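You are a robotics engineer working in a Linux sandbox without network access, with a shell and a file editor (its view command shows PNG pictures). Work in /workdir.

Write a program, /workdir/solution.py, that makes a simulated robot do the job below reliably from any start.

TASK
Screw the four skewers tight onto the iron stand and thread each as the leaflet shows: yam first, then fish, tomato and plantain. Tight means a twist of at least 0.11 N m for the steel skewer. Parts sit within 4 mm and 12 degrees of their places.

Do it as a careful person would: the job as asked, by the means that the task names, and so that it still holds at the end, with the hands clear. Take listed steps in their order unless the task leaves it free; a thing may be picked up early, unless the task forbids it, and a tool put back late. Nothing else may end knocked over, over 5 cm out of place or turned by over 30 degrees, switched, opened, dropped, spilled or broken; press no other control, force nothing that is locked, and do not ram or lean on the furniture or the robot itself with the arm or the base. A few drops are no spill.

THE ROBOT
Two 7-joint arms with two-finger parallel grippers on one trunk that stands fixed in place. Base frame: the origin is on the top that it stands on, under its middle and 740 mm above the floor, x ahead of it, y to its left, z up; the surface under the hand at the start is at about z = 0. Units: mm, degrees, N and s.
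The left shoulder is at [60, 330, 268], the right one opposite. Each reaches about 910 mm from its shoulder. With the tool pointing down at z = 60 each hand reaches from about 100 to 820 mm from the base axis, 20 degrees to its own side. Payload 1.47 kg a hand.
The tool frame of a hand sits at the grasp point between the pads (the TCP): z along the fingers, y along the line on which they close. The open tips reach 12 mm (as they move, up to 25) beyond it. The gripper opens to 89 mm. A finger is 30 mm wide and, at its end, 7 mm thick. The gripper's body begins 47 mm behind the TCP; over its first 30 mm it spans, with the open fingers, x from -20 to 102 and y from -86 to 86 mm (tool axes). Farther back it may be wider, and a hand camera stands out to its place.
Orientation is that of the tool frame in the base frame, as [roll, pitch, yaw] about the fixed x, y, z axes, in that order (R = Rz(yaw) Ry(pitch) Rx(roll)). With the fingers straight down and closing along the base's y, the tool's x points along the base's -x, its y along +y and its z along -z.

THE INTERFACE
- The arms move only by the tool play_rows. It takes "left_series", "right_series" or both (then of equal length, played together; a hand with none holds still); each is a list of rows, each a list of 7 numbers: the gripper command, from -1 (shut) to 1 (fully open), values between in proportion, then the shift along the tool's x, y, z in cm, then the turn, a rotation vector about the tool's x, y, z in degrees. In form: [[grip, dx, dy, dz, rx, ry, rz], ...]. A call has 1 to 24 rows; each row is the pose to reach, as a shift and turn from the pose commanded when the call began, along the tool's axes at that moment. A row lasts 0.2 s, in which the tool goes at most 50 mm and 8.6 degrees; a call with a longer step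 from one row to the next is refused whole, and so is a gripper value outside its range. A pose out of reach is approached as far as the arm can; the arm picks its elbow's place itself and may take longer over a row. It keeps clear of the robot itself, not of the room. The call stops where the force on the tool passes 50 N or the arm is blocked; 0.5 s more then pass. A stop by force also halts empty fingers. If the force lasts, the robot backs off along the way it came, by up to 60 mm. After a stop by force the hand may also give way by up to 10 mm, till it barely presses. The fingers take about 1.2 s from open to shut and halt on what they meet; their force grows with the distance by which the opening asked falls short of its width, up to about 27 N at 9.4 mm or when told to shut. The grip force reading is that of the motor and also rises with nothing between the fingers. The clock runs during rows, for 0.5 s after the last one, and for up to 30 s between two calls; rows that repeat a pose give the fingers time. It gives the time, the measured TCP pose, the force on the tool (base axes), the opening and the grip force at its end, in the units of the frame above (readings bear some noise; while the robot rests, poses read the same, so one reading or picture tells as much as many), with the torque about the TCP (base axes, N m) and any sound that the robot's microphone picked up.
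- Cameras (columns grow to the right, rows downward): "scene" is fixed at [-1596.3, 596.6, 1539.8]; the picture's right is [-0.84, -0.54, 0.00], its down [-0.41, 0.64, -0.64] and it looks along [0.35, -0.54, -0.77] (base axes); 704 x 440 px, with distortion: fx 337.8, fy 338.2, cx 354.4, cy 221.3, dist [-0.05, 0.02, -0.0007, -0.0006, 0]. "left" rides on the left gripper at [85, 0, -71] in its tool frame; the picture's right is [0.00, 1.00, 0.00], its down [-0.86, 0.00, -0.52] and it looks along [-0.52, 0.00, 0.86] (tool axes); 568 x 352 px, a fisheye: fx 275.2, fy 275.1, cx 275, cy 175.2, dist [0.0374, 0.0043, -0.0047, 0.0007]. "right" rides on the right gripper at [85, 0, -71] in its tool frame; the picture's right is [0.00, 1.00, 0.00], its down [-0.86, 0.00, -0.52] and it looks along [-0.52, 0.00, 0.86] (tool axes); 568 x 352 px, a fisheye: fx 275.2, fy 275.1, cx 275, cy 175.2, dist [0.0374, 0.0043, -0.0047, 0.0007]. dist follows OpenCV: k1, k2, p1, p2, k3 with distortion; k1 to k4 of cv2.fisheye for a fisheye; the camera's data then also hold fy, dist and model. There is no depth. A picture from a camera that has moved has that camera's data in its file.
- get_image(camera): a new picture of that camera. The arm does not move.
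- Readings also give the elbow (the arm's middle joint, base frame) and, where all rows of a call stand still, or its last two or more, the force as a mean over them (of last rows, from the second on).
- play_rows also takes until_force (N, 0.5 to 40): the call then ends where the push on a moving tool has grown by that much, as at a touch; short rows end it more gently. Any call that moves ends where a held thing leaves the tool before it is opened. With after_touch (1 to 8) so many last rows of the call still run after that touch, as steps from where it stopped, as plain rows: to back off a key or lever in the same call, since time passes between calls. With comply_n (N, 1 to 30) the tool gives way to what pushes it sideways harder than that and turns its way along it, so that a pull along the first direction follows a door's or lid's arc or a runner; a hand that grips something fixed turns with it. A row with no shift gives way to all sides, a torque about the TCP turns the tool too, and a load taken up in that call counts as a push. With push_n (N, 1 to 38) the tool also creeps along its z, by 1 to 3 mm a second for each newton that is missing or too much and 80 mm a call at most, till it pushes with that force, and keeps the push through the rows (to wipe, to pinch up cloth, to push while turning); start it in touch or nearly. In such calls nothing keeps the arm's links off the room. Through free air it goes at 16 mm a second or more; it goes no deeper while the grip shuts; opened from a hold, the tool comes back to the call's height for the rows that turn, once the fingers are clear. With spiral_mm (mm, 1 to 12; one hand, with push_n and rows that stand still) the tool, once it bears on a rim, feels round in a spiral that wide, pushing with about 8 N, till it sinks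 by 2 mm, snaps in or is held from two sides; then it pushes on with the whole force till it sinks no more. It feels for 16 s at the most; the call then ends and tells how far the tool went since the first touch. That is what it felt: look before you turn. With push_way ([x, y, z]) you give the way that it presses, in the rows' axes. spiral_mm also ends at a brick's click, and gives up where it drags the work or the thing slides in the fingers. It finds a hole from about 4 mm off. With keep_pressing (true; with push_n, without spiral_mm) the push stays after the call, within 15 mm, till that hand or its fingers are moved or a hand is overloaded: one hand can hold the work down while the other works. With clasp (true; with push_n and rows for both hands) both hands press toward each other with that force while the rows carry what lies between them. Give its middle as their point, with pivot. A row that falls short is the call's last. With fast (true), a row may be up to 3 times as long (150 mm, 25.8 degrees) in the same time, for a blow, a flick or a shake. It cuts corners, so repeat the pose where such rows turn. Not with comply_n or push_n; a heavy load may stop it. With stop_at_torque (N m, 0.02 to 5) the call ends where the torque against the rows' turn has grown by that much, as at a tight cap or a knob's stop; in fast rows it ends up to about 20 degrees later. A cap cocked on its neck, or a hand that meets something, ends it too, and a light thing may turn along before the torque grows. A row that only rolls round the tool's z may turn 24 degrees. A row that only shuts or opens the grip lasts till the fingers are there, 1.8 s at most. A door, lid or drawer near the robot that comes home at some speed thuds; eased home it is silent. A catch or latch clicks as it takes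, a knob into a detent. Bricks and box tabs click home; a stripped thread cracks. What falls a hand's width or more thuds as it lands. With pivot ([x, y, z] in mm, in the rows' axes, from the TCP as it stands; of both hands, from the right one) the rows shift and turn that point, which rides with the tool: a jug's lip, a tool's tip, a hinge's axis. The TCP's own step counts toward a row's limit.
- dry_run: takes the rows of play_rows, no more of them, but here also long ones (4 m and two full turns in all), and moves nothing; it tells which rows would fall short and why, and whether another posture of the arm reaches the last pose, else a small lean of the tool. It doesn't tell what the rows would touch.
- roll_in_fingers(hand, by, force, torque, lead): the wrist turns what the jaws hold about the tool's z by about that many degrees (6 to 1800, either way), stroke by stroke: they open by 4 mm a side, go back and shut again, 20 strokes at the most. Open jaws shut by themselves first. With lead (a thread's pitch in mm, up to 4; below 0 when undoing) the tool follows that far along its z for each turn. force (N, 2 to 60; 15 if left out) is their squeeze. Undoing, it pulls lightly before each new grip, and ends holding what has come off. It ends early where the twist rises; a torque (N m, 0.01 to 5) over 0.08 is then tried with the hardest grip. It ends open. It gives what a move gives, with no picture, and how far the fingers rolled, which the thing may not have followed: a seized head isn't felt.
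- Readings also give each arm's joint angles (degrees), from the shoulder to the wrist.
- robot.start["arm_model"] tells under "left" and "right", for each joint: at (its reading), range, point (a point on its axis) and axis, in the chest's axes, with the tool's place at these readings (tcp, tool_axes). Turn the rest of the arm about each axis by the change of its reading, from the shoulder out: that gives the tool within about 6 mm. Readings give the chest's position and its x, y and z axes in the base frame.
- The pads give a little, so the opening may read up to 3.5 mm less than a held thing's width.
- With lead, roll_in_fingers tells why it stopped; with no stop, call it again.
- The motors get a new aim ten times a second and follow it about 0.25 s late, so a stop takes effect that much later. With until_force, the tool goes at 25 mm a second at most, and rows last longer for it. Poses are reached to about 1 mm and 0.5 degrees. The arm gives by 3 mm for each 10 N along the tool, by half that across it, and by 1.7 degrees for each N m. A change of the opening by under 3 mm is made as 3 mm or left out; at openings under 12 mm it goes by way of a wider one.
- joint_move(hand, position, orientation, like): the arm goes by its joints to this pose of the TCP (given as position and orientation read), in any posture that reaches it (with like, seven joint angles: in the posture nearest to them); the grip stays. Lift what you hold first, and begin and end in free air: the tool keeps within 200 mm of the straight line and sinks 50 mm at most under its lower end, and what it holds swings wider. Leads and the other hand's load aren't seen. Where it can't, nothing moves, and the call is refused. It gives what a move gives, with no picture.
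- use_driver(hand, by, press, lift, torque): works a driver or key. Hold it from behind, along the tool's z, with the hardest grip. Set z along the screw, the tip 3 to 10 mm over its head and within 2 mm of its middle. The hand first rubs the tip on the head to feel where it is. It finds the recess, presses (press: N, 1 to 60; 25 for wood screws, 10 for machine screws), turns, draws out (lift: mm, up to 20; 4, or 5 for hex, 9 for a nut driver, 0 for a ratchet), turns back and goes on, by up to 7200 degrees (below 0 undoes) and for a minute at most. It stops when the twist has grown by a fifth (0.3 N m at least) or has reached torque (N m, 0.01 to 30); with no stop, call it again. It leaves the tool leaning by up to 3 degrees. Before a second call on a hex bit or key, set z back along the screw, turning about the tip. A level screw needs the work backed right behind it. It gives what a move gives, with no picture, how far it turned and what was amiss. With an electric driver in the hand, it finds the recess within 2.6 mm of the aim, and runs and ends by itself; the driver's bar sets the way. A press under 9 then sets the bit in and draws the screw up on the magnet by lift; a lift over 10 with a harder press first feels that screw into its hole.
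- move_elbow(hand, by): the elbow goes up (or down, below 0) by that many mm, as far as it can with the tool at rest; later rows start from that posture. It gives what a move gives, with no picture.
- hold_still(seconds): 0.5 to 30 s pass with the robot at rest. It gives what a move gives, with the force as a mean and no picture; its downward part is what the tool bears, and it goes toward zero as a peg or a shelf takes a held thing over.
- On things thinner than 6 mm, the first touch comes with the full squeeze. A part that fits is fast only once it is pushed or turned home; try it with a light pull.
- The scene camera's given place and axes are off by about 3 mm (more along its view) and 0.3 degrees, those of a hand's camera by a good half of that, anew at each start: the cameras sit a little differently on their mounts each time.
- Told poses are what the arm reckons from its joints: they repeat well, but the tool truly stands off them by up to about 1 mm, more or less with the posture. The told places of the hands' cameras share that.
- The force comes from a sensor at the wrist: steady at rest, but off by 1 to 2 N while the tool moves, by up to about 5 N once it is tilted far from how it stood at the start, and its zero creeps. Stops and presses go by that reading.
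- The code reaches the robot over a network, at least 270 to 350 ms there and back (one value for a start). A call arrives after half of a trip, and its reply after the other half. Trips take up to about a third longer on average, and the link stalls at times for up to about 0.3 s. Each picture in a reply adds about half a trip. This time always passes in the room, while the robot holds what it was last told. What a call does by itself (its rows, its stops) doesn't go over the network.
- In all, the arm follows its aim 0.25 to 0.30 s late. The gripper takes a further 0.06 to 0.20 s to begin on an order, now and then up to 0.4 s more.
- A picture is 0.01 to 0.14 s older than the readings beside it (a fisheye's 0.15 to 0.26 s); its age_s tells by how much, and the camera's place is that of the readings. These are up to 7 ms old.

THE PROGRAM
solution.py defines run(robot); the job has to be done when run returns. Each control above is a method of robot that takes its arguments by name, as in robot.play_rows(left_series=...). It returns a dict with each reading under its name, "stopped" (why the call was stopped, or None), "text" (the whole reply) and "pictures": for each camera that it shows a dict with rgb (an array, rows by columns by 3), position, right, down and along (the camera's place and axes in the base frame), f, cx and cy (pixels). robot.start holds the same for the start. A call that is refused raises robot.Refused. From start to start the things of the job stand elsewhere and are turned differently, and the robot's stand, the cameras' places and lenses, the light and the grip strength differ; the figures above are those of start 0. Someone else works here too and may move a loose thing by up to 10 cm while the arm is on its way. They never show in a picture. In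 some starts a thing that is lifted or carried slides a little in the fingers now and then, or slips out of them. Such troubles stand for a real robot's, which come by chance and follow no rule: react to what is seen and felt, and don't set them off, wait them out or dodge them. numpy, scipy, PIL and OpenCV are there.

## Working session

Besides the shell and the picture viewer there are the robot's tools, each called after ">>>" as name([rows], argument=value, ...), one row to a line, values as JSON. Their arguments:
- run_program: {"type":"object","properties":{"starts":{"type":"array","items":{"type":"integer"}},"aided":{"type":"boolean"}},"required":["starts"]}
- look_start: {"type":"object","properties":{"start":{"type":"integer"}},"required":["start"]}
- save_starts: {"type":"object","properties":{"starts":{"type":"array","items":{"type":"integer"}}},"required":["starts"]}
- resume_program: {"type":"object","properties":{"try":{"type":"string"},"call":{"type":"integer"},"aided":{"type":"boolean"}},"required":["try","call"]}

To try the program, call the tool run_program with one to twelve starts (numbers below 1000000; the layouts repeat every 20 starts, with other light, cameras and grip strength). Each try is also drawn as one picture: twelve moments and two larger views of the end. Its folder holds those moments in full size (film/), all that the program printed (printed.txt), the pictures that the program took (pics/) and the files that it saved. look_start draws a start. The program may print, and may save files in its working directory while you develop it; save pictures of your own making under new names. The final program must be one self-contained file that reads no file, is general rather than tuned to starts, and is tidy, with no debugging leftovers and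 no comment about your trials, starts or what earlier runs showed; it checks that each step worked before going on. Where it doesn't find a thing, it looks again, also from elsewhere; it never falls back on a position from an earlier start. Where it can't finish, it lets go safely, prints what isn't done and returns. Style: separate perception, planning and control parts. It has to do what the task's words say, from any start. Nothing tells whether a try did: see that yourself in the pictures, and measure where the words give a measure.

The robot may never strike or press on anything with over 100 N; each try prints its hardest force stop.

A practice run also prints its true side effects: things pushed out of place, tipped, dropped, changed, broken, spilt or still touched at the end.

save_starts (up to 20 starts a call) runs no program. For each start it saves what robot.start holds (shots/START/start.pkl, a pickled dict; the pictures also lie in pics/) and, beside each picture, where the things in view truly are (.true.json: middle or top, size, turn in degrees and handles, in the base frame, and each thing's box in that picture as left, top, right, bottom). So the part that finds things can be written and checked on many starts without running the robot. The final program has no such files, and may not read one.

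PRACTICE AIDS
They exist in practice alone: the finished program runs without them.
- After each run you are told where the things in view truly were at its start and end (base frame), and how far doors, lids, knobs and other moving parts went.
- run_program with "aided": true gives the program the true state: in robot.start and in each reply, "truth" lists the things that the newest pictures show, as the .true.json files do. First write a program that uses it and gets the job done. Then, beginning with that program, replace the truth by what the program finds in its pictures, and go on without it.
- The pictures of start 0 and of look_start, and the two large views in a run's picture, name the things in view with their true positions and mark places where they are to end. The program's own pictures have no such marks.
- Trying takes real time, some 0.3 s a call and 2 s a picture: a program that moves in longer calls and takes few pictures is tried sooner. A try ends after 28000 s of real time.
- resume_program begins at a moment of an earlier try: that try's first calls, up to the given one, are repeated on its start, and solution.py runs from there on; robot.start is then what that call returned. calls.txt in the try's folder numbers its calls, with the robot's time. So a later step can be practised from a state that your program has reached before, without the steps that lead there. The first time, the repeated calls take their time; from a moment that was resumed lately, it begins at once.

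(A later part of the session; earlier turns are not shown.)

>>> run_program(starts=[530,533,1035,1075,1112,1113,1121,1135,1155,1150,1123,1022], aided=true)

```text
start 530: the program ran to its end; ended at 1495 s after 806 calls; force stops 0; side effects: none; picture: runs/058_start530/film.png
truly, at the start (base frame, mm): iron skewer stand middle [286.0, -172.0, 13.0], turned 93.0 degrees; yam chunk middle [259.0, 152.0, 15.0], turned -90.0 degrees; fish chunk middle [248.0, -366.0, 15.0], turned -93.0 degrees; cherry tomato middle [244.0, -432.0, 17.0], turned -93.0 degrees; plantain chunk middle [323.0, 152.0, 14.0], turned -90.0 degrees; yam chunk middle [259.0, 94.0, 15.0], turned -90.0 degrees; fish chunk middle [306.0, -369.0, 15.0], turned -93.0 degrees; cherry tomato middle [302.0, -435.0, 17.0], turned -93.0 degrees; plantain chunk middle [323.0, 94.0, 14.0], turned -90.0 degrees; yam chunk middle [259.0, 36.0, 15.0], turned -90.0 degrees; fish chunk middle [363.0, -372.0, 15.0], turned -93.0 degrees; cherry tomato middle [360.0, -438.0, 17.0], turned -93.0 degrees; plantain chunk middle [311.0, 23.0, 14.0], turned -68.0 degrees; yam chunk middle [259.0, -22.0, 15.0], turned -90.0 degrees; fish chunk middle [421.0, -375.0, 15.0], turned -93.0 degrees; cherry tomato middle [418.0, -441.0, 17.0], turned -93.0 degrees
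truly, at the end (base frame, mm): iron skewer stand middle [286.0, -172.0, 13.0], turned 92.0 degrees; yam chunk middle [327.0, -209.0, 43.0], turned -87.0 degrees; fish chunk middle [323.0, -132.0, 65.0], turned -88.0 degrees; cherry tomato middle [322.0, -131.0, 88.0], turned -99.0 degrees; plantain chunk middle [245.0, -134.0, 110.0], turned -82.0 degrees; yam chunk middle [249.0, -212.0, 43.0], turned -81.0 degrees; fish chunk middle [248.0, -213.0, 65.0], turned -88.0 degrees; cherry tomato middle [246.0, -134.0, 88.0], turned -92.0 degrees; plantain chunk middle [326.0, -209.0, 110.0], turned -89.0 degrees; yam chunk middle [322.0, -131.0, 43.0], turned -87.0 degrees; fish chunk middle [326.0, -209.0, 65.0], turned 89.0 degrees; plantain chunk middle [248.0, -212.0, 110.0], turned -66.0 degrees; yam chunk middle [245.0, -134.0, 43.0], turned -87.0 degrees; fish chunk middle [245.0, -134.0, 65.0], turned -87.0 degrees; cherry tomato middle [248.0, -212.0, 88.0], turned -89.0 degrees; plantain chunk middle [323.0, -132.0, 110.0], turned 39.0 degrees
Setback: the left hand stopped in row 1 (left hand): the held thing left the tool; the commanded pose is now the measured one.
A skewer has fallen over; standing it up again.
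A part is no longer where it was seen; looking for it again.
Done. The skewers took 0.25, 0.22, 0.29, 0.24 N m.

start 533: the program ran to its end; ended at 1352 s after 780 calls; force stops 0; side effects: none; picture: runs/058_start533/film.png
truly, at the start (base frame, mm): iron skewer stand middle [363.0, -196.0, 13.0], turned 8.0 degrees; yam chunk middle [260.0, 150.0, 15.0], turned -89.0 degrees; fish chunk middle [251.0, -362.0, 15.0], turned -91.0 degrees; cherry tomato middle [250.0, -428.0, 17.0], turned -91.0 degrees; plantain chunk middle [324.0, 150.0, 14.0], turned -89.0 degrees; yam chunk middle [260.0, 92.0, 15.0], turned -89.0 degrees; fish chunk middle [309.0, -363.0, 15.0], turned -91.0 degrees; cherry tomato middle [308.0, -429.0, 17.0], turned -91.0 degrees; plantain chunk middle [324.0, 92.0, 14.0], turned -89.0 degrees; yam chunk middle [261.0, 34.0, 15.0], turned -89.0 degrees; fish chunk middle [367.0, -364.0, 15.0], turned -91.0 degrees; cherry tomato middle [366.0, -430.0, 17.0], turned -91.0 degrees; plantain chunk middle [325.0, 34.0, 14.0], turned -89.0 degrees; yam chunk middle [262.0, -24.0, 15.0], turned -89.0 degrees; fish chunk middle [425.0, -365.0, 15.0], turned -91.0 degrees; cherry tomato middle [424.0, -431.0, 17.0], turned -91.0 degrees
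truly, at the end (base frame, mm): iron skewer stand middle [363.0, -196.0, 13.0], turned 8.0 degrees; yam chunk middle [396.0, -153.0, 43.0], turned -81.0 degrees; fish chunk middle [396.0, -152.0, 65.0], turned -67.0 degrees; cherry tomato middle [395.0, -152.0, 88.0], turned -90.0 degrees; plantain chunk middle [397.0, -153.0, 110.0], turned -81.0 degrees; yam chunk middle [319.0, -163.0, 43.0], turned -78.0 degrees; fish chunk middle [318.0, -163.0, 65.0], turned -72.0 degrees; cherry tomato middle [318.0, -162.0, 88.0], turned -83.0 degrees; plantain chunk middle [319.0, -163.0, 110.0], turned -82.0 degrees; yam chunk middle [406.0, -230.0, 43.0], turned -84.0 degrees; fish chunk middle [406.0, -229.0, 65.0], turned -82.0 degrees; cherry tomato middle [407.0, -229.0, 88.0], turned -83.0 degrees; plantain chunk middle [406.0, -231.0, 110.0], turned -81.0 degrees; yam chunk middle [329.0, -241.0, 43.0], turned -83.0 degrees; fish chunk middle [329.0, -240.0, 65.0], turned -79.0 degrees; cherry tomato middle [330.0, -240.0, 88.0], turned -83.0 degrees
Done. The skewers took 0.19, 0.17, 0.20, 0.20 N m.

start 1035: the program ran to its end; ended at 2629 s after 1528 calls; force stops 0; side effects: none; picture: runs/058_start1035/film.png
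truly, at the start (base frame, mm): iron skewer stand middle [326.0, -195.0, 13.0], turned -85.0 degrees; yam chunk middle [259.0, 152.0, 15.0], turned -90.0 degrees; fish chunk middle [248.0, -362.0, 15.0], turned -90.0 degrees; cherry tomato middle [248.0, -428.0, 17.0], turned -90.0 degrees; plantain chunk middle [323.0, 152.0, 14.0], turned -90.0 degrees; yam chunk middle [259.0, 94.0, 15.0], turned -90.0 degrees; fish chunk middle [306.0, -362.0, 15.0], turned -90.0 degrees; cherry tomato middle [306.0, -428.0, 17.0], turned -90.0 degrees; plantain chunk middle [323.0, 94.0, 14.0], turned -90.0 degrees; yam chunk middle [259.0, 36.0, 15.0], turned -90.0 degrees; fish chunk middle [364.0, -362.0, 15.0], turned -90.0 degrees; cherry tomato middle [364.0, -428.0, 17.0], turned -90.0 degrees; plantain chunk middle [323.0, 36.0, 14.0], turned -90.0 degrees; yam chunk middle [259.0, -22.0, 15.0], turned -90.0 degrees; fish chunk middle [422.0, -362.0, 15.0], turned -90.0 degrees; cherry tomato middle [422.0, -428.0, 17.0], turned -90.0 degrees
truly, at the end (base frame, mm): iron skewer stand middle [326.0, -195.0, 13.0], turned -85.0 degrees; yam chunk middle [362.0, -153.0, 43.0], turned -85.0 degrees; fish chunk middle [248.0, -362.0, 15.0], turned -90.0 degrees; cherry tomato middle [288.0, -204.0, 20.0], turned 63.0 degrees; plantain chunk middle [322.0, 152.0, 14.0], turned -90.0 degrees; yam chunk middle [284.0, -159.0, 43.0], turned -80.0 degrees; fish chunk middle [306.0, -362.0, 15.0], turned -90.0 degrees; cherry tomato middle [306.0, -428.0, 17.0], turned -90.0 degrees; plantain chunk middle [322.0, 94.0, 14.0], turned -90.0 degrees; yam chunk middle [368.0, -231.0, 43.0], turned -86.0 degrees; fish chunk middle [364.0, -362.0, 15.0], turned -90.0 degrees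; cherry tomato middle [364.0, -428.0, 17.0], turned -90.0 degrees; plantain chunk middle [322.0, 37.0, 14.0], turned -90.0 degrees; yam chunk middle [290.0, -237.0, 43.0], turned -85.0 degrees; fish chunk middle [422.0, -362.0, 15.0], turned -90.0 degrees; cherry tomato middle [422.0, -428.0, 17.0], turned -90.0 degrees
A part is no longer where it was seen; looking for it again.
Setback: the fish doesn't show on its skewer.
Setback: no loose fish is in sight.
Setback: no loose fish is in sight.
Setback: no loose fish is in sight.
Setback: no loose fish is in sight.
Setback: no loose fish is in sight.
A part is no longer where it was seen; looking for it again.
Setback: no loose fish is in sight.
Setback: no loose fish is in sight.
Setback: no loose fish is in sight.
Setback: no loose fish is in sight.
Setback: no loose fish is in sight.
Setback: no loose fish is in sight.
Setback: no loose fish is in sight.
A part is no longer where it was seen; looking for it again.
Setback: no loose fish is in sight.
Setback: no loose fish is in sight.
Setback: no loose fish is in sight.
Setback: no loose fish is in sight.
Setback: no loose fish is in sight.
Setback: no loose fish is in sight.
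Setback: no loose fish is in sight.
Not done: skewer 1 lacks fish, tomato, plantain; skewer 2 lacks fish, tomato, plantain; skewer 3 lacks fish, tomato, plantain; skewer 4 lacks fish, tomato, plantain.

start 1075: the program ran to its end; ended at 1427 s after 834 calls; force stops 0; side effects: none; picture: runs/058_start1075/film.png
truly, at the start (base frame, mm): iron skewer stand middle [326.0, -195.0, 13.0], turned -85.0 degrees; yam chunk middle [259.0, 152.0, 15.0], turned -90.0 degrees; fish chunk middle [248.0, -362.0, 15.0], turned -90.0 degrees; cherry tomato middle [248.0, -428.0, 17.0], turned -90.0 degrees; plantain chunk middle [323.0, 152.0, 14.0], turned -90.0 degrees; yam chunk middle [259.0, 94.0, 15.0], turned -90.0 degrees; fish chunk middle [306.0, -362.0, 15.0], turned -90.0 degrees; cherry tomato middle [306.0, -428.0, 17.0], turned -90.0 degrees; plantain chunk middle [323.0, 94.0, 14.0], turned -90.0 degrees; yam chunk middle [259.0, 36.0, 15.0], turned -90.0 degrees; fish chunk middle [364.0, -362.0, 15.0], turned -90.0 degrees; cherry tomato middle [364.0, -428.0, 17.0], turned -90.0 degrees; plantain chunk middle [323.0, 36.0, 14.0], turned -90.0 degrees; yam chunk middle [259.0, -22.0, 15.0], turned -90.0 degrees; fish chunk middle [422.0, -362.0, 15.0], turned -90.0 degrees; cherry tomato middle [422.0, -428.0, 17.0], turned -90.0 degrees
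truly, at the end (base frame, mm): iron skewer stand middle [326.0, -195.0, 13.0], turned -85.0 degrees; yam chunk middle [362.0, -154.0, 43.0], turned -91.0 degrees; fish chunk middle [362.0, -153.0, 65.0], turned -85.0 degrees; cherry tomato middle [362.0, -152.0, 88.0], turned -85.0 degrees; plantain chunk middle [362.0, -154.0, 110.0], turned -86.0 degrees; yam chunk middle [284.0, -160.0, 43.0], turned -76.0 degrees; fish chunk middle [284.0, -160.0, 65.0], turned -86.0 degrees; cherry tomato middle [283.0, -159.0, 88.0], turned -85.0 degrees; plantain chunk middle [285.0, -159.0, 110.0], turned -88.0 degrees; yam chunk middle [369.0, -231.0, 43.0], turned -85.0 degrees; fish chunk middle [369.0, -231.0, 65.0], turned -85.0 degrees; plantain chunk middle [290.0, -237.0, 110.0], turned -87.0 degrees; yam chunk middle [290.0, -238.0, 43.0], turned -76.0 degrees; fish chunk middle [291.0, -237.0, 65.0], turned -82.0 degrees; cherry tomato middle [291.0, -237.0, 88.0], turned -85.0 degrees; plantain chunk middle [368.0, -232.0, 110.0], turned -24.0 degrees
A part is no longer where it was seen; looking for it again.
Done. The skewers took 0.15, 0.18, 0.17, 0.16 N m.

start 1112: the program ran to its end; ended at 1299 s after 710 calls; force stops 0; side effects: none; picture: runs/058_start1112/film.png
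truly, at the start (base frame, mm): iron skewer stand middle [265.0, -154.0, 13.0], turned -94.0 degrees; yam chunk middle [203.0, 201.0, 15.0], turned -90.0 degrees; fish chunk middle [198.0, -312.0, 15.0], turned -90.0 degrees; cherry tomato middle [198.0, -378.0, 17.0], turned -90.0 degrees; plantain chunk middle [267.0, 201.0, 14.0], turned -90.0 degrees; yam chunk middle [203.0, 143.0, 15.0], turned -90.0 degrees; fish chunk middle [256.0, -312.0, 15.0], turned -90.0 degrees; cherry tomato middle [256.0, -378.0, 17.0], turned -90.0 degrees; plantain chunk middle [267.0, 143.0, 14.0], turned -90.0 degrees; yam chunk middle [202.0, 85.0, 15.0], turned -90.0 degrees; fish chunk middle [314.0, -312.0, 15.0], turned -90.0 degrees; cherry tomato middle [314.0, -378.0, 17.0], turned -90.0 degrees; plantain chunk middle [266.0, 85.0, 14.0], turned -90.0 degrees; yam chunk middle [202.0, 27.0, 15.0], turned -90.0 degrees; fish chunk middle [372.0, -312.0, 15.0], turned -90.0 degrees; cherry tomato middle [372.0, -378.0, 17.0], turned -90.0 degrees
truly, at the end (base frame, mm): iron skewer stand middle [265.0, -154.0, 13.0], turned -94.0 degrees; yam chunk middle [307.0, -118.0, 43.0], turned -95.0 degrees; fish chunk middle [306.0, -118.0, 65.0], turned 81.0 degrees; cherry tomato middle [306.0, -117.0, 88.0], turned -94.0 degrees; plantain chunk middle [307.0, -119.0, 110.0], turned -94.0 degrees; yam chunk middle [229.0, -111.0, 43.0], turned -89.0 degrees; fish chunk middle [228.0, -112.0, 65.0], turned 87.0 degrees; cherry tomato middle [229.0, -111.0, 88.0], turned -94.0 degrees; plantain chunk middle [229.0, -113.0, 110.0], turned -95.0 degrees; fish chunk middle [300.0, -196.0, 65.0], turned 87.0 degrees; plantain chunk middle [300.0, -196.0, 110.0], turned -100.0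 degrees; yam chunk middle [222.0, -190.0, 43.0], turned -91.0 degrees; fish chunk middle [223.0, -189.0, 65.0], turned -92.0 degrees; cherry tomato middle [223.0, -189.0, 88.0], turned -94.0 degrees; plantain chunk middle [223.0, -190.0, 110.0], turned -94.0 degrees; steel skewer middle [307.0, -118.0, 78.0], turned -90.0 degrees
Setback: the fingers closed on no yam.
Done. The skewers took 0.21, 0.24, 0.22, 0.23 N m.

start 1113: the program ran to its end; ended at 1280 s after 693 calls; force stops 0; side effects: none; picture: runs/058_start1113/film.png
truly, at the start (base frame, mm): iron skewer stand middle [363.0, -196.0, 13.0], turned 8.0 degrees; yam chunk middle [260.0, 150.0, 15.0], turned -89.0 degrees; fish chunk middle [251.0, -362.0, 15.0], turned -91.0 degrees; cherry tomato middle [250.0, -428.0, 17.0], turned -91.0 degrees; plantain chunk middle [324.0, 150.0, 14.0], turned -89.0 degrees; yam chunk middle [260.0, 92.0, 15.0], turned -89.0 degrees; fish chunk middle [309.0, -363.0, 15.0], turned -91.0 degrees; cherry tomato middle [308.0, -429.0, 17.0], turned -91.0 degrees; plantain chunk middle [324.0, 92.0, 14.0], turned -89.0 degrees; yam chunk middle [261.0, 34.0, 15.0], turned -89.0 degrees; fish chunk middle [367.0, -364.0, 15.0], turned -91.0 degrees; cherry tomato middle [366.0, -430.0, 17.0], turned -91.0 degrees; plantain chunk middle [325.0, 34.0, 14.0], turned -89.0 degrees; yam chunk middle [262.0, -24.0, 15.0], turned -89.0 degrees; fish chunk middle [425.0, -365.0, 15.0], turned -91.0 degrees; cherry tomato middle [424.0, -431.0, 17.0], turned -91.0 degrees
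truly, at the end (base frame, mm): iron skewer stand middle [363.0, -197.0, 13.0], turned 8.0 degrees; yam chunk middle [396.0, -153.0, 43.0], turned -83.0 degrees; fish chunk middle [396.0, -152.0, 65.0], turned -82.0 degrees; cherry tomato middle [396.0, -152.0, 88.0], turned -83.0 degrees; plantain chunk middle [396.0, -153.0, 110.0], turned -80.0 degrees; yam chunk middle [319.0, -163.0, 43.0], turned -78.0 degrees; fish chunk middle [319.0, -164.0, 65.0], turned -79.0 degrees; cherry tomato middle [318.0, -163.0, 88.0], turned -83.0 degrees; plantain chunk middle [319.0, -163.0, 110.0], turned -69.0 degrees; yam chunk middle [406.0, -231.0, 43.0], turned -82.0 degrees; plantain chunk middle [407.0, -230.0, 110.0], turned -80.0 degrees; yam chunk middle [330.0, -241.0, 43.0], turned -82.0 degrees; fish chunk middle [329.0, -241.0, 65.0], turned -81.0 degrees; cherry tomato middle [330.0, -240.0, 88.0], turned -83.0 degrees; plantain chunk middle [330.0, -241.0, 110.0], turned -70.0 degrees; steel skewer middle [396.0, -153.0, 78.0], turned -90.0 degrees
Done. The skewers took 0.28, 0.28, 0.30, 0.25 N m.

start 1121: the program ran to its end; ended at 1182 s after 664 calls; force stops 0; side effects: none; picture: runs/058_start1121/film.png
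truly, at the start (base frame, mm): iron skewer stand middle [350.0, -168.0, 13.0], turned -90.0 degrees; yam chunk middle [259.0, 152.0, 15.0], turned -90.0 degrees; fish chunk middle [248.0, -362.0, 15.0], turned -90.0 degrees; cherry tomato middle [248.0, -428.0, 17.0], turned -90.0 degrees; plantain chunk middle [323.0, 152.0, 14.0], turned -90.0 degrees; yam chunk middle [259.0, 94.0, 15.0], turned -90.0 degrees; fish chunk middle [306.0, -362.0, 15.0], turned -90.0 degrees; cherry tomato middle [306.0, -428.0, 17.0], turned -90.0 degrees; plantain chunk middle [323.0, 94.0, 14.0], turned -90.0 degrees; yam chunk middle [259.0, 36.0, 15.0], turned -90.0 degrees; fish chunk middle [364.0, -362.0, 15.0], turned -90.0 degrees; cherry tomato middle [364.0, -428.0, 17.0], turned -90.0 degrees; plantain chunk middle [323.0, 36.0, 14.0], turned -90.0 degrees; yam chunk middle [259.0, -22.0, 15.0], turned -90.0 degrees; fish chunk middle [422.0, -362.0, 15.0], turned -90.0 degrees; cherry tomato middle [422.0, -428.0, 17.0], turned -90.0 degrees
truly, at the end (base frame, mm): iron skewer stand middle [351.0, -169.0, 13.0], turned -90.0 degrees; yam chunk middle [391.0, -130.0, 43.0], turned -90.0 degrees; fish chunk middle [391.0, -130.0, 65.0], turned -90.0 degrees; cherry tomato middle [390.0, -129.0, 88.0], turned -90.0 degrees; plantain chunk middle [312.0, -130.0, 110.0], turned -90.0 degrees; yam chunk middle [313.0, -130.0, 43.0], turned -82.0 degrees; fish chunk middle [312.0, -130.0, 65.0], turned -91.0 degrees; cherry tomato middle [312.0, -130.0, 88.0], turned -93.0 degrees; plantain chunk middle [390.0, -208.0, 110.0], turned -90.0 degrees; plantain chunk middle [312.0, -208.0, 110.0], turned -89.0 degrees; yam chunk middle [312.0, -207.0, 43.0], turned -90.0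 degrees; fish chunk middle [312.0, -207.0, 65.0], turned -91.0 degrees; cherry tomato middle [312.0, -207.0, 88.0], turned -92.0 degrees; plantain chunk middle [390.0, -129.0, 110.0], turned -45.0 degrees; steel skewer middle [390.0, -130.0, 78.0], turned -90.0 degrees; steel skewer middle [312.0, -130.0, 78.0], turned -90.0 degrees
Done. The skewers took 0.24, 0.25, 0.23, 0.26 N m.

start 1135: the program ran to its end; ended at 1258 s after 681 calls; force stops 0; side effects: none; picture: runs/058_start1135/film.png
truly, at the start (base frame, mm): iron skewer stand middle [326.0, -195.0, 13.0], turned -85.0 degrees; yam chunk middle [259.0, 152.0, 15.0], turned -90.0 degrees; fish chunk middle [248.0, -362.0, 15.0], turned -90.0 degrees; cherry tomato middle [248.0, -428.0, 17.0], turned -90.0 degrees; plantain chunk middle [323.0, 152.0, 14.0], turned -90.0 degrees; yam chunk middle [259.0, 94.0, 15.0], turned -90.0 degrees; fish chunk middle [306.0, -362.0, 15.0], turned -90.0 degrees; cherry tomato middle [306.0, -428.0, 17.0], turned -90.0 degrees; plantain chunk middle [323.0, 94.0, 14.0], turned -90.0 degrees; yam chunk middle [259.0, 36.0, 15.0], turned -90.0 degrees; fish chunk middle [364.0, -362.0, 15.0], turned -90.0 degrees; cherry tomato middle [364.0, -428.0, 17.0], turned -90.0 degrees; plantain chunk middle [323.0, 36.0, 14.0], turned -90.0 degrees; yam chunk middle [259.0, -22.0, 15.0], turned -90.0 degrees; fish chunk middle [422.0, -362.0, 15.0], turned -90.0 degrees; cherry tomato middle [422.0, -428.0, 17.0], turned -90.0 degrees
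truly, at the end (base frame, mm): iron skewer stand middle [325.0, -194.0, 13.0], turned -85.0 degrees; yam chunk middle [361.0, -152.0, 43.0], turned -84.0 degrees; fish chunk middle [360.0, -152.0, 65.0], turned -83.0 degrees; cherry tomato middle [361.0, -151.0, 88.0], turned -85.0 degrees; plantain chunk middle [362.0, -152.0, 110.0], turned -85.0 degrees; yam chunk middle [283.0, -159.0, 43.0], turned -81.0 degrees; fish chunk middle [283.0, -159.0, 65.0], turned -87.0 degrees; cherry tomato middle [283.0, -158.0, 88.0], turned -85.0 degrees; plantain chunk middle [283.0, -159.0, 110.0], turned -85.0 degrees; yam chunk middle [368.0, -230.0, 43.0], turned -85.0 degrees; plantain chunk middle [290.0, -237.0, 110.0], turned -85.0 degrees; yam chunk middle [290.0, -237.0, 43.0], turned -85.0 degrees; fish chunk middle [291.0, -237.0, 65.0], turned -85.0 degrees; cherry tomato middle [290.0, -236.0, 88.0], turned -86.0 degrees; plantain chunk middle [367.0, -230.0, 110.0], turned -23.0 degrees; steel skewer middle [361.0, -152.0, 78.0], turned -90.0 degrees
Done. The skewers took 0.24, 0.27, 0.30, 0.27 N m.

start 1155: the program ran to its end; ended at 1215 s after 662 calls; force stops 0; side effects: none; picture: runs/058_start1155/film.png
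truly, at the start (base frame, mm): iron skewer stand middle [326.0, -195.0, 13.0], turned -85.0 degrees; yam chunk middle [259.0, 152.0, 15.0], turned -90.0 degrees; fish chunk middle [248.0, -362.0, 15.0], turned -90.0 degrees; cherry tomato middle [248.0, -428.0, 17.0], turned -90.0 degrees; plantain chunk middle [323.0, 152.0, 14.0], turned -90.0 degrees; yam chunk middle [259.0, 94.0, 15.0], turned -90.0 degrees; fish chunk middle [306.0, -362.0, 15.0], turned -90.0 degrees; cherry tomato middle [306.0, -428.0, 17.0], turned -90.0 degrees; plantain chunk middle [323.0, 94.0, 14.0], turned -90.0 degrees; yam chunk middle [259.0, 36.0, 15.0], turned -90.0 degrees; fish chunk middle [364.0, -362.0, 15.0], turned -90.0 degrees; cherry tomato middle [364.0, -428.0, 17.0], turned -90.0 degrees; plantain chunk middle [323.0, 36.0, 14.0], turned -90.0 degrees; yam chunk middle [259.0, -22.0, 15.0], turned -90.0 degrees; fish chunk middle [422.0, -362.0, 15.0], turned -90.0 degrees; cherry tomato middle [422.0, -428.0, 17.0], turned -90.0 degrees
truly, at the end (base frame, mm): iron skewer stand middle [326.0, -195.0, 13.0], turned -85.0 degrees; yam chunk middle [361.0, -153.0, 43.0], turned -79.0 degrees; fish chunk middle [362.0, -152.0, 65.0], turned -85.0 degrees; cherry tomato middle [361.0, -153.0, 88.0], turned -85.0 degrees; plantain chunk middle [361.0, -153.0, 110.0], turned -85.0 degrees; yam chunk middle [283.0, -160.0, 43.0], turned -77.0 degrees; fish chunk middle [290.0, -238.0, 65.0], turned -85.0 degrees; cherry tomato middle [283.0, -159.0, 88.0], turned -85.0 degrees; plantain chunk middle [283.0, -161.0, 110.0], turned -85.0 degrees; yam chunk middle [368.0, -231.0, 43.0], turned -84.0 degrees; fish chunk middle [368.0, -231.0, 65.0], turned -84.0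 degrees; plantain chunk middle [290.0, -238.0, 110.0], turned -85.0 degrees; yam chunk middle [290.0, -238.0, 43.0], turned -85.0 degrees; fish chunk middle [284.0, -160.0, 65.0], turned -81.0 degrees; cherry tomato middle [290.0, -237.0, 88.0], turned -85.0 degrees; plantain chunk middle [367.0, -231.0, 110.0], turned -23.0 degrees
Setback: the fingers met something on their way down to the fish.
Done. The skewers took 0.24, 0.20, 0.26, 0.25 N m.

start 1150: the program ran to its end; ended at 1287 s after 705 calls; force stops 0; side effects: none; picture: runs/058_start1150/film.png
truly, at the start (base frame, mm): iron skewer stand middle [286.0, -172.0, 13.0], turned 93.0 degrees; yam chunk middle [259.0, 152.0, 15.0], turned -90.0 degrees; fish chunk middle [248.0, -366.0, 15.0], turned -93.0 degrees; cherry tomato middle [244.0, -432.0, 17.0], turned -93.0 degrees; plantain chunk middle [323.0, 152.0, 14.0], turned -90.0 degrees; yam chunk middle [259.0, 94.0, 15.0], turned -90.0 degrees; fish chunk middle [306.0, -369.0, 15.0], turned -93.0 degrees; cherry tomato middle [302.0, -435.0, 17.0], turned -93.0 degrees; plantain chunk middle [323.0, 94.0, 14.0], turned -90.0 degrees; yam chunk middle [259.0, 36.0, 15.0], turned -90.0 degrees; fish chunk middle [363.0, -372.0, 15.0], turned -93.0 degrees; cherry tomato middle [360.0, -438.0, 17.0], turned -93.0 degrees; plantain chunk middle [311.0, 23.0, 14.0], turned -68.0 degrees; yam chunk middle [259.0, -22.0, 15.0], turned -90.0 degrees; fish chunk middle [421.0, -375.0, 15.0], turned -93.0 degrees; cherry tomato middle [418.0, -441.0, 17.0], turned -93.0 degrees
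truly, at the end (base frame, mm): iron skewer stand middle [285.0, -172.0, 13.0], turned 93.0 degrees; fish chunk middle [323.0, -132.0, 65.0], turned -84.0 degrees; cherry tomato middle [322.0, -130.0, 88.0], turned -91.0 degrees; plantain chunk middle [245.0, -135.0, 110.0], turned -87.0 degrees; yam chunk middle [249.0, -213.0, 43.0], turned -79.0 degrees; fish chunk middle [245.0, -135.0, 65.0], turned -87.0 degrees; cherry tomato middle [244.0, -135.0, 88.0], turned -90.0 degrees; plantain chunk middle [327.0, -209.0, 110.0], turned -87.0 degrees; yam chunk middle [323.0, -130.0, 43.0], turned -87.0 degrees; fish chunk middle [326.0, -209.0, 65.0], turned -87.0 degrees; plantain chunk middle [249.0, -213.0, 110.0], turned -65.0 degrees; yam chunk middle [245.0, -135.0, 43.0], turned -86.0 degrees; fish chunk middle [248.0, -213.0, 65.0], turned -81.0 degrees; cherry tomato middle [249.0, -213.0, 88.0], turned -91.0 degrees; plantain chunk middle [323.0, -131.0, 110.0], turned 45.0 degrees; steel skewer middle [322.0, -131.0, 78.0], turned -90.0 degrees
Setback: the hand finds no way to take a piece of yam.
Done. The skewers took 0.25, 0.22, 0.23, 0.20 N m.

start 1123: the program ran to its end; ended at 1139 s after 622 calls; force stops 0; side effects: none; picture: runs/058_start1123/film.png
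truly, at the start (base frame, mm): iron skewer stand middle [302.0, -120.0, 13.0], turned -91.0 degrees; yam chunk middle [259.0, 202.0, 15.0], turned -90.0 degrees; fish chunk middle [252.0, -303.0, 15.0], turned -98.0 degrees; cherry tomato middle [243.0, -368.0, 17.0], turned -98.0 degrees; plantain chunk middle [323.0, 202.0, 14.0], turned -90.0 degrees; yam chunk middle [259.0, 144.0, 15.0], turned -90.0 degrees; fish chunk middle [310.0, -311.0, 15.0], turned -98.0 degrees; cherry tomato middle [301.0, -376.0, 17.0], turned -98.0 degrees; plantain chunk middle [323.0, 144.0, 14.0], turned -90.0 degrees; yam chunk middle [259.0, 86.0, 15.0], turned -90.0 degrees; fish chunk middle [367.0, -319.0, 15.0], turned -98.0 degrees; cherry tomato middle [358.0, -384.0, 17.0], turned -98.0 degrees; plantain chunk middle [323.0, 86.0, 14.0], turned -90.0 degrees; yam chunk middle [259.0, 28.0, 15.0], turned -90.0 degrees; fish chunk middle [425.0, -327.0, 15.0], turned -98.0 degrees; cherry tomato middle [416.0, -392.0, 17.0], turned -98.0 degrees
truly, at the end (base frame, mm): iron skewer stand middle [302.0, -120.0, 13.0], turned -90.0 degrees; yam chunk middle [341.0, -159.0, 43.0], turned -90.0 degrees; fish chunk middle [341.0, -82.0, 65.0], turned -90.0 degrees; cherry tomato middle [341.0, -81.0, 88.0], turned -100.0 degrees; plantain chunk middle [264.0, -81.0, 110.0], turned -90.0 degrees; yam chunk middle [341.0, -81.0, 43.0], turned -85.0 degrees; fish chunk middle [263.0, -80.0, 65.0], turned -92.0 degrees; cherry tomato middle [263.0, -81.0, 88.0], turned -101.0 degrees; plantain chunk middle [341.0, -159.0, 110.0], turned -84.0 degrees; yam chunk middle [263.0, -159.0, 43.0], turned -90.0 degrees; fish chunk middle [341.0, -160.0, 65.0], turned -90.0 degrees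; plantain chunk middle [263.0, -159.0, 110.0], turned -90.0 degrees; yam chunk middle [264.0, -81.0, 43.0], turned -89.0 degrees; fish chunk middle [263.0, -160.0, 65.0], turned -87.0 degrees; cherry tomato middle [263.0, -158.0, 88.0], turned -99.0 degrees; plantain chunk middle [342.0, -81.0, 110.0], turned -135.0 degrees
A part is no longer where it was seen; looking for it again.
Done. The skewers took 0.27, 0.22, 0.23, 0.27 N m.

start 1022: the program ran to its end; ended at 1382 s after 797 calls; force stops 0; side effects: none; picture: runs/058_start1022/film.png
truly, at the start (base frame, mm): iron skewer stand middle [306.0, -188.0, 13.0], turned -87.0 degrees; yam chunk middle [259.0, 152.0, 15.0], turned -90.0 degrees; fish chunk middle [246.0, -359.0, 15.0], turned -86.0 degrees; cherry tomato middle [251.0, -425.0, 17.0], turned -86.0 degrees; plantain chunk middle [323.0, 152.0, 14.0], turned -90.0 degrees; yam chunk middle [259.0, 94.0, 15.0], turned -90.0 degrees; fish chunk middle [304.0, -355.0, 15.0], turned -86.0 degrees; cherry tomato middle [309.0, -421.0, 17.0], turned -86.0 degrees; plantain chunk middle [323.0, 94.0, 14.0], turned -90.0 degrees; yam chunk middle [259.0, 36.0, 15.0], turned -90.0 degrees; fish chunk middle [362.0, -351.0, 15.0], turned -86.0 degrees; cherry tomato middle [367.0, -416.0, 17.0], turned -86.0 degrees; plantain chunk middle [341.0, 34.0, 14.0], turned 171.0 degrees; yam chunk middle [259.0, -22.0, 15.0], turned -90.0 degrees; fish chunk middle [420.0, -346.0, 15.0], turned -86.0 degrees; cherry tomato middle [425.0, -412.0, 17.0], turned -86.0 degrees
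truly, at the end (base frame, mm): iron skewer stand middle [307.0, -187.0, 13.0], turned -87.0 degrees; yam chunk middle [267.0, -150.0, 43.0], turned -86.0 degrees; fish chunk middle [344.0, -146.0, 65.0], turned -89.0 degrees; cherry tomato middle [344.0, -147.0, 88.0], turned -83.0 degrees; plantain chunk middle [344.0, -147.0, 110.0], turned -82.0 degrees; yam chunk middle [344.0, -147.0, 43.0], turned -81.0 degrees; fish chunk middle [267.0, -150.0, 65.0], turned -87.0 degrees; cherry tomato middle [266.0, -150.0, 88.0], turned -82.0 degrees; plantain chunk middle [266.0, -150.0, 110.0], turned -73.0 degrees; yam chunk middle [347.0, -224.0, 43.0], turned -87.0 degrees; fish chunk middle [347.0, -224.0, 65.0], turned -87.0 degrees; plantain chunk middle [271.0, -228.0, 110.0], turned 174.0 degrees; yam chunk middle [270.0, -228.0, 43.0], turned -87.0 degrees; fish chunk middle [269.0, -228.0, 65.0], turned -84.0 degrees; cherry tomato middle [269.0, -227.0, 88.0], turned -83.0 degrees; plantain chunk middle [349.0, -224.0, 110.0], turned -74.0 degrees
Setback: the fingers closed on no yam.
Done. The skewers took 0.22, 0.23, 0.24, 0.26 N m.
```

```bash
cd /workdir; for s in 1112 1022 1155 1150 1123 1075; do echo == $s; grep -B7 -A1 "PRINT [SA]" runs/058_start$s/log.txt | grep -v move_elbow | grep -v TEXT | cut -c1-200; done
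```

```text
== 1112
 743.3 #385 move_aside (left, Grip(yam@[202.9 201.6]/0 q1.92 180 lean -12 open 45)) -> None 
 748.5 #388 confirm (left, yam@[202.2 142.6]/0 q1.79) -> True 
 754.1 #391 step 28.2 gap 27.7 sq 0.0
 755.4 #392 step 35.0 gap 34.6 sq 0.1
 756.7 #393 step 27.4 gap 27.7 sq 0.0
 757.9 #394 step 35.0 gap 34.6 sq 0.0
 759.4 #395 step 26.7 gap 26.7 sq 0.0
 759.4 #395 PRINT Setback: the fingers closed on no yam.
 775.8 #407 survey (right) -> None 13: (fish@[ 196.7 -312.2]/0 q1.47, fish@[ 254.8 -312. ]/3 q1.55, fish@[ 313. -312.]/0 q1.66, fish@[ 370.7 -311.8]/-3 q1.66, plantain@[266.3  26.7]/0 q1.94, plantain@
== 1022
 815.0 #438 sits_on_skewer (left, 1, yam) -> True 
 819.5 #441 confirm (left, yam@[258.1  95. ]/6 q1.96) -> True 
 826.7 #445 step 28.2 gap 28.3 sq 0.2
 828.0 #446 step 35.0 gap 34.4 sq 0.0
 829.2 #447 step 27.4 gap 27.7 sq 0.0
 830.7 #448 step 35.0 gap 34.4 sq 0.0
 832.1 #449 step 26.7 gap 26.3 sq 0.1
 832.1 #449 PRINT Setback: the fingers closed on no yam.
 849.7 #461 survey (right) -> None 13: (fish@[ 246.3 -359.1]/9 q1.37, fish@[ 304.4 -354.5]/6 q1.52, fish@[ 362.1 -350.7]/6 q1.57, fish@[ 420.  -346.9]/3 q1.63, plantain@[323.2  94. ]/0 q1.97, plantain
== 1155
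 763.0 #396 slide_of_held ([1.1 0.  5.3]) -> (-0.39, 0.99) 
 763.0 #396 stand_is_in_place (left, view) -> True 
 769.4 #398 lower_over_tip (left, [ 1.1  0.  27.3], 97.00) -> True pos [ 360.7 -151.8   97.1] F [ 0.3  0.3 -0.2] gap 30.0 sq 7.4 q [ 58  27   0 103   0  50 -27]
 774.4 #402 shows_on_skewer (yam, [ 360.8 -153.2], 54.00) -> 1.00 
 774.4 #402 sits_on_skewer (left, 0, yam) -> True 
 787.6 #408 sight_stand (right) -> None [ 325.3 -195.5] 5.00 err [-0.7 -0.5] 0.0
 792.3 #411 confirm (right, fish@[ 421.7 -362. ]/3 q1.58) -> True 
 797.7 #414 PRINT Setback: the fingers met something on their way down to the fish.
 810.6 #424 survey (right) -> None 12: (fish@[ 247.3 -362. ]/3 q1.36, fish@[ 305.6 -362. ]/0 q1.55, fish@[ 363.5 -361.8]/0 q1.59, fish@[ 405.  -387.3]/-3 q1.60, plantain@[322.9  36.3]/0 q1.91, plantai
== 1150
 728.6 #376 confirm (left, yam@[258.5 -21. ]/3 q1.94) -> True 
 737.7 #380 confirm (left, yam@[257.9 -20.8]/-3 q1.97) -> True 
 746.9 #384 confirm (left, yam@[258.5 -21.1]/3 q1.95) -> True 
 756.1 #388 confirm (left, yam@[257.9 -21. ]/-3 q1.97) -> True 
 765.2 #392 confirm (left, yam@[258.4 -21.1]/3 q1.94) -> True 
 774.6 #396 confirm (left, yam@[257.9 -21.2]/-3 q1.97) -> True 
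 783.7 #400 confirm (left, yam@[258.3 -21. ]/3 q1.95) -> True 
 783.7 #400 PRINT Setback: the hand finds no way to take a piece of yam.
 801.3 #412 survey (right) -> None 14: (fish@[ 246.3 -366.3]/3 q1.39, fish@[ 304.3 -369. ]/-3 q1.58, fish@[ 362.5 -371.8]/-6 q1.57, fish@[ 420.4 -374.9]/-6 q1.59, plantain@[310.8  23.5]/0 q1.88, plant
== 1123
 600.1 #302 grip_piece (left, Grip(yam@[258.  86.]/0 q1.86 90 lean 0 open 45)) -> None pos [257.6  86.3  31.5] F [0.4 0.2 0.3] gap 30.0 sq 5.1 q [ 49  -4   2 161   0  23 -39]
 601.4 #304 hole_in_hand (left, yam@[258.  86.]/0 q1.86) -> [0.2 0.  5.5] pos [257.6  86.3  31.5] F [0.1 0.3 0.1] gap 30.0 sq 4.8 q [ 49  -4   2 161   0  23 -39]
 606.7 #307 slide_of_held ([0.2 0.  5.5]) -> (-0.62, 0.99) 
 606.7 #307 stand_is_in_place (left, view) -> True 
 612.9 #309 lower_over_tip (left, [ 0.2  0.  27.5], 97.00) -> True pos [ 263.4 -159.    97.6] F [-0.3 -0.2 -0.8] gap 30.0 sq 4.4 q [ 58  21  10 113  -5  47 -19]
 617.8 #313 shows_on_skewer (yam, [ 263.7 -159.6], 54.00) -> 1.00 
 617.8 #313 sits_on_skewer (left, 2, yam) -> True 
 623.0 #316 PRINT A part is no longer where it was seen; looking for it again.
 629.4 #321 survey (left) -> None 15: (fish@[ 252.3 -302.7]/-9 q1.56, fish@[ 310.  -310.4]/-9 q1.72, fish@[ 366.8 -318.2]/-6 q1.74, fish@[ 424.5 -326.2]/-12 q1.72, plantain@[322.1 203.4]/0 q1.91, plan
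== 1075
 926.2 #531 grip_piece (left, Grip(yam@[257.9  94.1]/3 q1.90 93 lean 0 open 45)) -> None pos [258.7  94.   31.6] F [-0.5  0.3  0.6] gap 30.5 sq 4.2 q [ 50  -5   0 162   0  23 -37]
 927.5 #533 hole_in_hand (left, yam@[257.9  94.1]/3 q1.90) -> [-0.4  0.   5.6] pos [258.7  94.   31.6] F [-0.4  0.2  0.5] gap 30.5 sq 4.4 q [ 50  -5   0 162   0  23 -37]
 932.7 #536 slide_of_held ([-0.4  0.   5.6]) -> (-0.28, 0.98) 
 932.7 #536 stand_is_in_place (left, view) -> True 
 941.2 #539 lower_over_tip (left, [-0.4  0.  27.6], 97.00) -> True pos [ 284.2 -160.5   97.7] F [-0.2  0.3  0.4] gap 30.5 sq 3.8 q [ 57  22  10 110  -5  47 -16]
 945.9 #543 shows_on_skewer (yam, [ 283.6 -160.1], 54.00) -> 1.00 
 945.9 #543 sits_on_skewer (left, 1, yam) -> True 
 951.0 #546 PRINT A part is no longer where it was seen; looking for it again.
 957.7 #551 survey (left) -> None 13: (fish@[ 246.9 -362.7]/3 q1.45, fish@[ 304.8 -362.5]/-3 q1.60, fish@[ 362.9 -362.5]/-6 q1.66, fish@[ 421.2 -362.5]/-3 q1.65, plantain@[321.9 153.5]/0 q1.89, planta
```

```bash
cd /workdir; grep -E "calibrate|first_look" runs/058_start1035/log.txt | cut -c1-900; grep -B14 "fish doesn't show" runs/058_start1035/log.txt | cut -c1-400; python3 dev/rv.py 058_start1035:4,6,12,14 
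```

```text
  66.4 #33 calibrate (right, [ 327.4 -195.4]) -> None [ 326.  -195.6] 5.25 err [-0.  -0.6] 0.2 mount [ 1.2 -0.4 -4.3  0.   0.   0. ] cast [0.0, 0.01, 0.05]
  94.0 #47 calibrate (left, [ 327.4 -195.4]) -> None [ 326.  -195.2] 5.25 err [-0.  -0.2] 0.2 mount [-2.3  0.6  3.9  0.1 -0.2 -0.1] cast [0.0, -0.01, -0.0]
 147.7 #78 first_look () -> None 14: (plantain@[322.2  36. ]/0 q1.96, plantain@[322.5 152. ]/0 q1.94, plantain@[322.8  93.5]/0 q1.97, plantain@[338.2 -31.3]/0 q1.96, sk@[385.3 151.4] q0.93, sk@[385.4  93.7] q0.95, sk@[386.1  35.2] q0.96, sk@[386.1 -22.3] q0.99, tomato@[ 246.9 -428.1]/0 q1.77, tomato@[ 305.2 -430.3]/0 q1.73, yam@[258.3  35.9]/0 q1.97, yam@[258.3  93.7]/3 q1.96, yam@[258.4 -22. ]/0 q1.97, yam@[258.4 151.6]/3 q1.96)
1114.6 #613 confirm (right, fish@[ 246.3 -432.4]/-24 q1.33) -> False 
1120.3 #616 confirm (right, fish@[ 246.3 -431.1]/-36 q1.50) -> True 
1128.0 #620 step 29.9 gap 29.6 sq 0.1
1129.7 #621 step 26.7 gap 27.9 sq 2.3
1131.4 #622 step 33.0 gap 32.9 sq 0.2
1133.0 #623 step 25.9 gap 27.6 sq 5.3
1133.0 #623 grip_piece (right, Grip(fish@[ 246.3 -431.1]/-36 q1.50 -126 lean 0 open 43)) -> None pos [ 246.4 -431.3   31.3] F [-0.2  0.1  0.5] gap 27.6 sq 5.3 q [-12 -27 -28 180 -27  27 -66]
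1134.3 #625 hole_in_hand (right, fish@[ 246.3 -431.1]/-36 q1.50) -> [-4.2  0.   6.3] pos [ 246.4 -431.3   31.3] F [-0.3  0.   0.4] gap 27.6 sq 4.6 q [-12 -27 -28 180 -27  27 -66]
1139.4 #628 slide_of_held ([-4.2  0.   6.3]) -> (-0.39, 1.00) 
1139.4 #628 stand_is_in_place (right, view) -> True 
1154.8 #637 lower_over_tip (right, [-4.2  0.  27.3], 97.00) -> True pos [ 290.7 -234.    97. ] F [-0.4  0.1  0. ] gap 27.6 sq 4.6 q [ 23 -33  -1 170  -1  43 -72]
1159.7 #641 shows_on_skewer (fish, [ 290.8 -237.9], 75.00) -> 0.57 
1163.4 #643 shows_on_skewer (fish, [ 290.8 -237.9], 75.00) -> 0.36 
1163.4 #643 sits_on_skewer (right, 2, fish) -> False 
1163.4 #643 PRINT Setback: the fish doesn't show on its skewer.
/workdir/runs/058_start1035/pics/004_right.png survey_views [ 329.2 -390.6  239.7]
/workdir/runs/058_start1035/pics/006_right.png survey_views [ 329.9 -269.7  240.2]
/workdir/runs/058_start1035/pics/014_right.png calibrate [ 327.1 -196.2  130. ]
/workdir/runs/058_start1035/pics/016_right.png calibrate [ 327.  -195.3  130. ]
```

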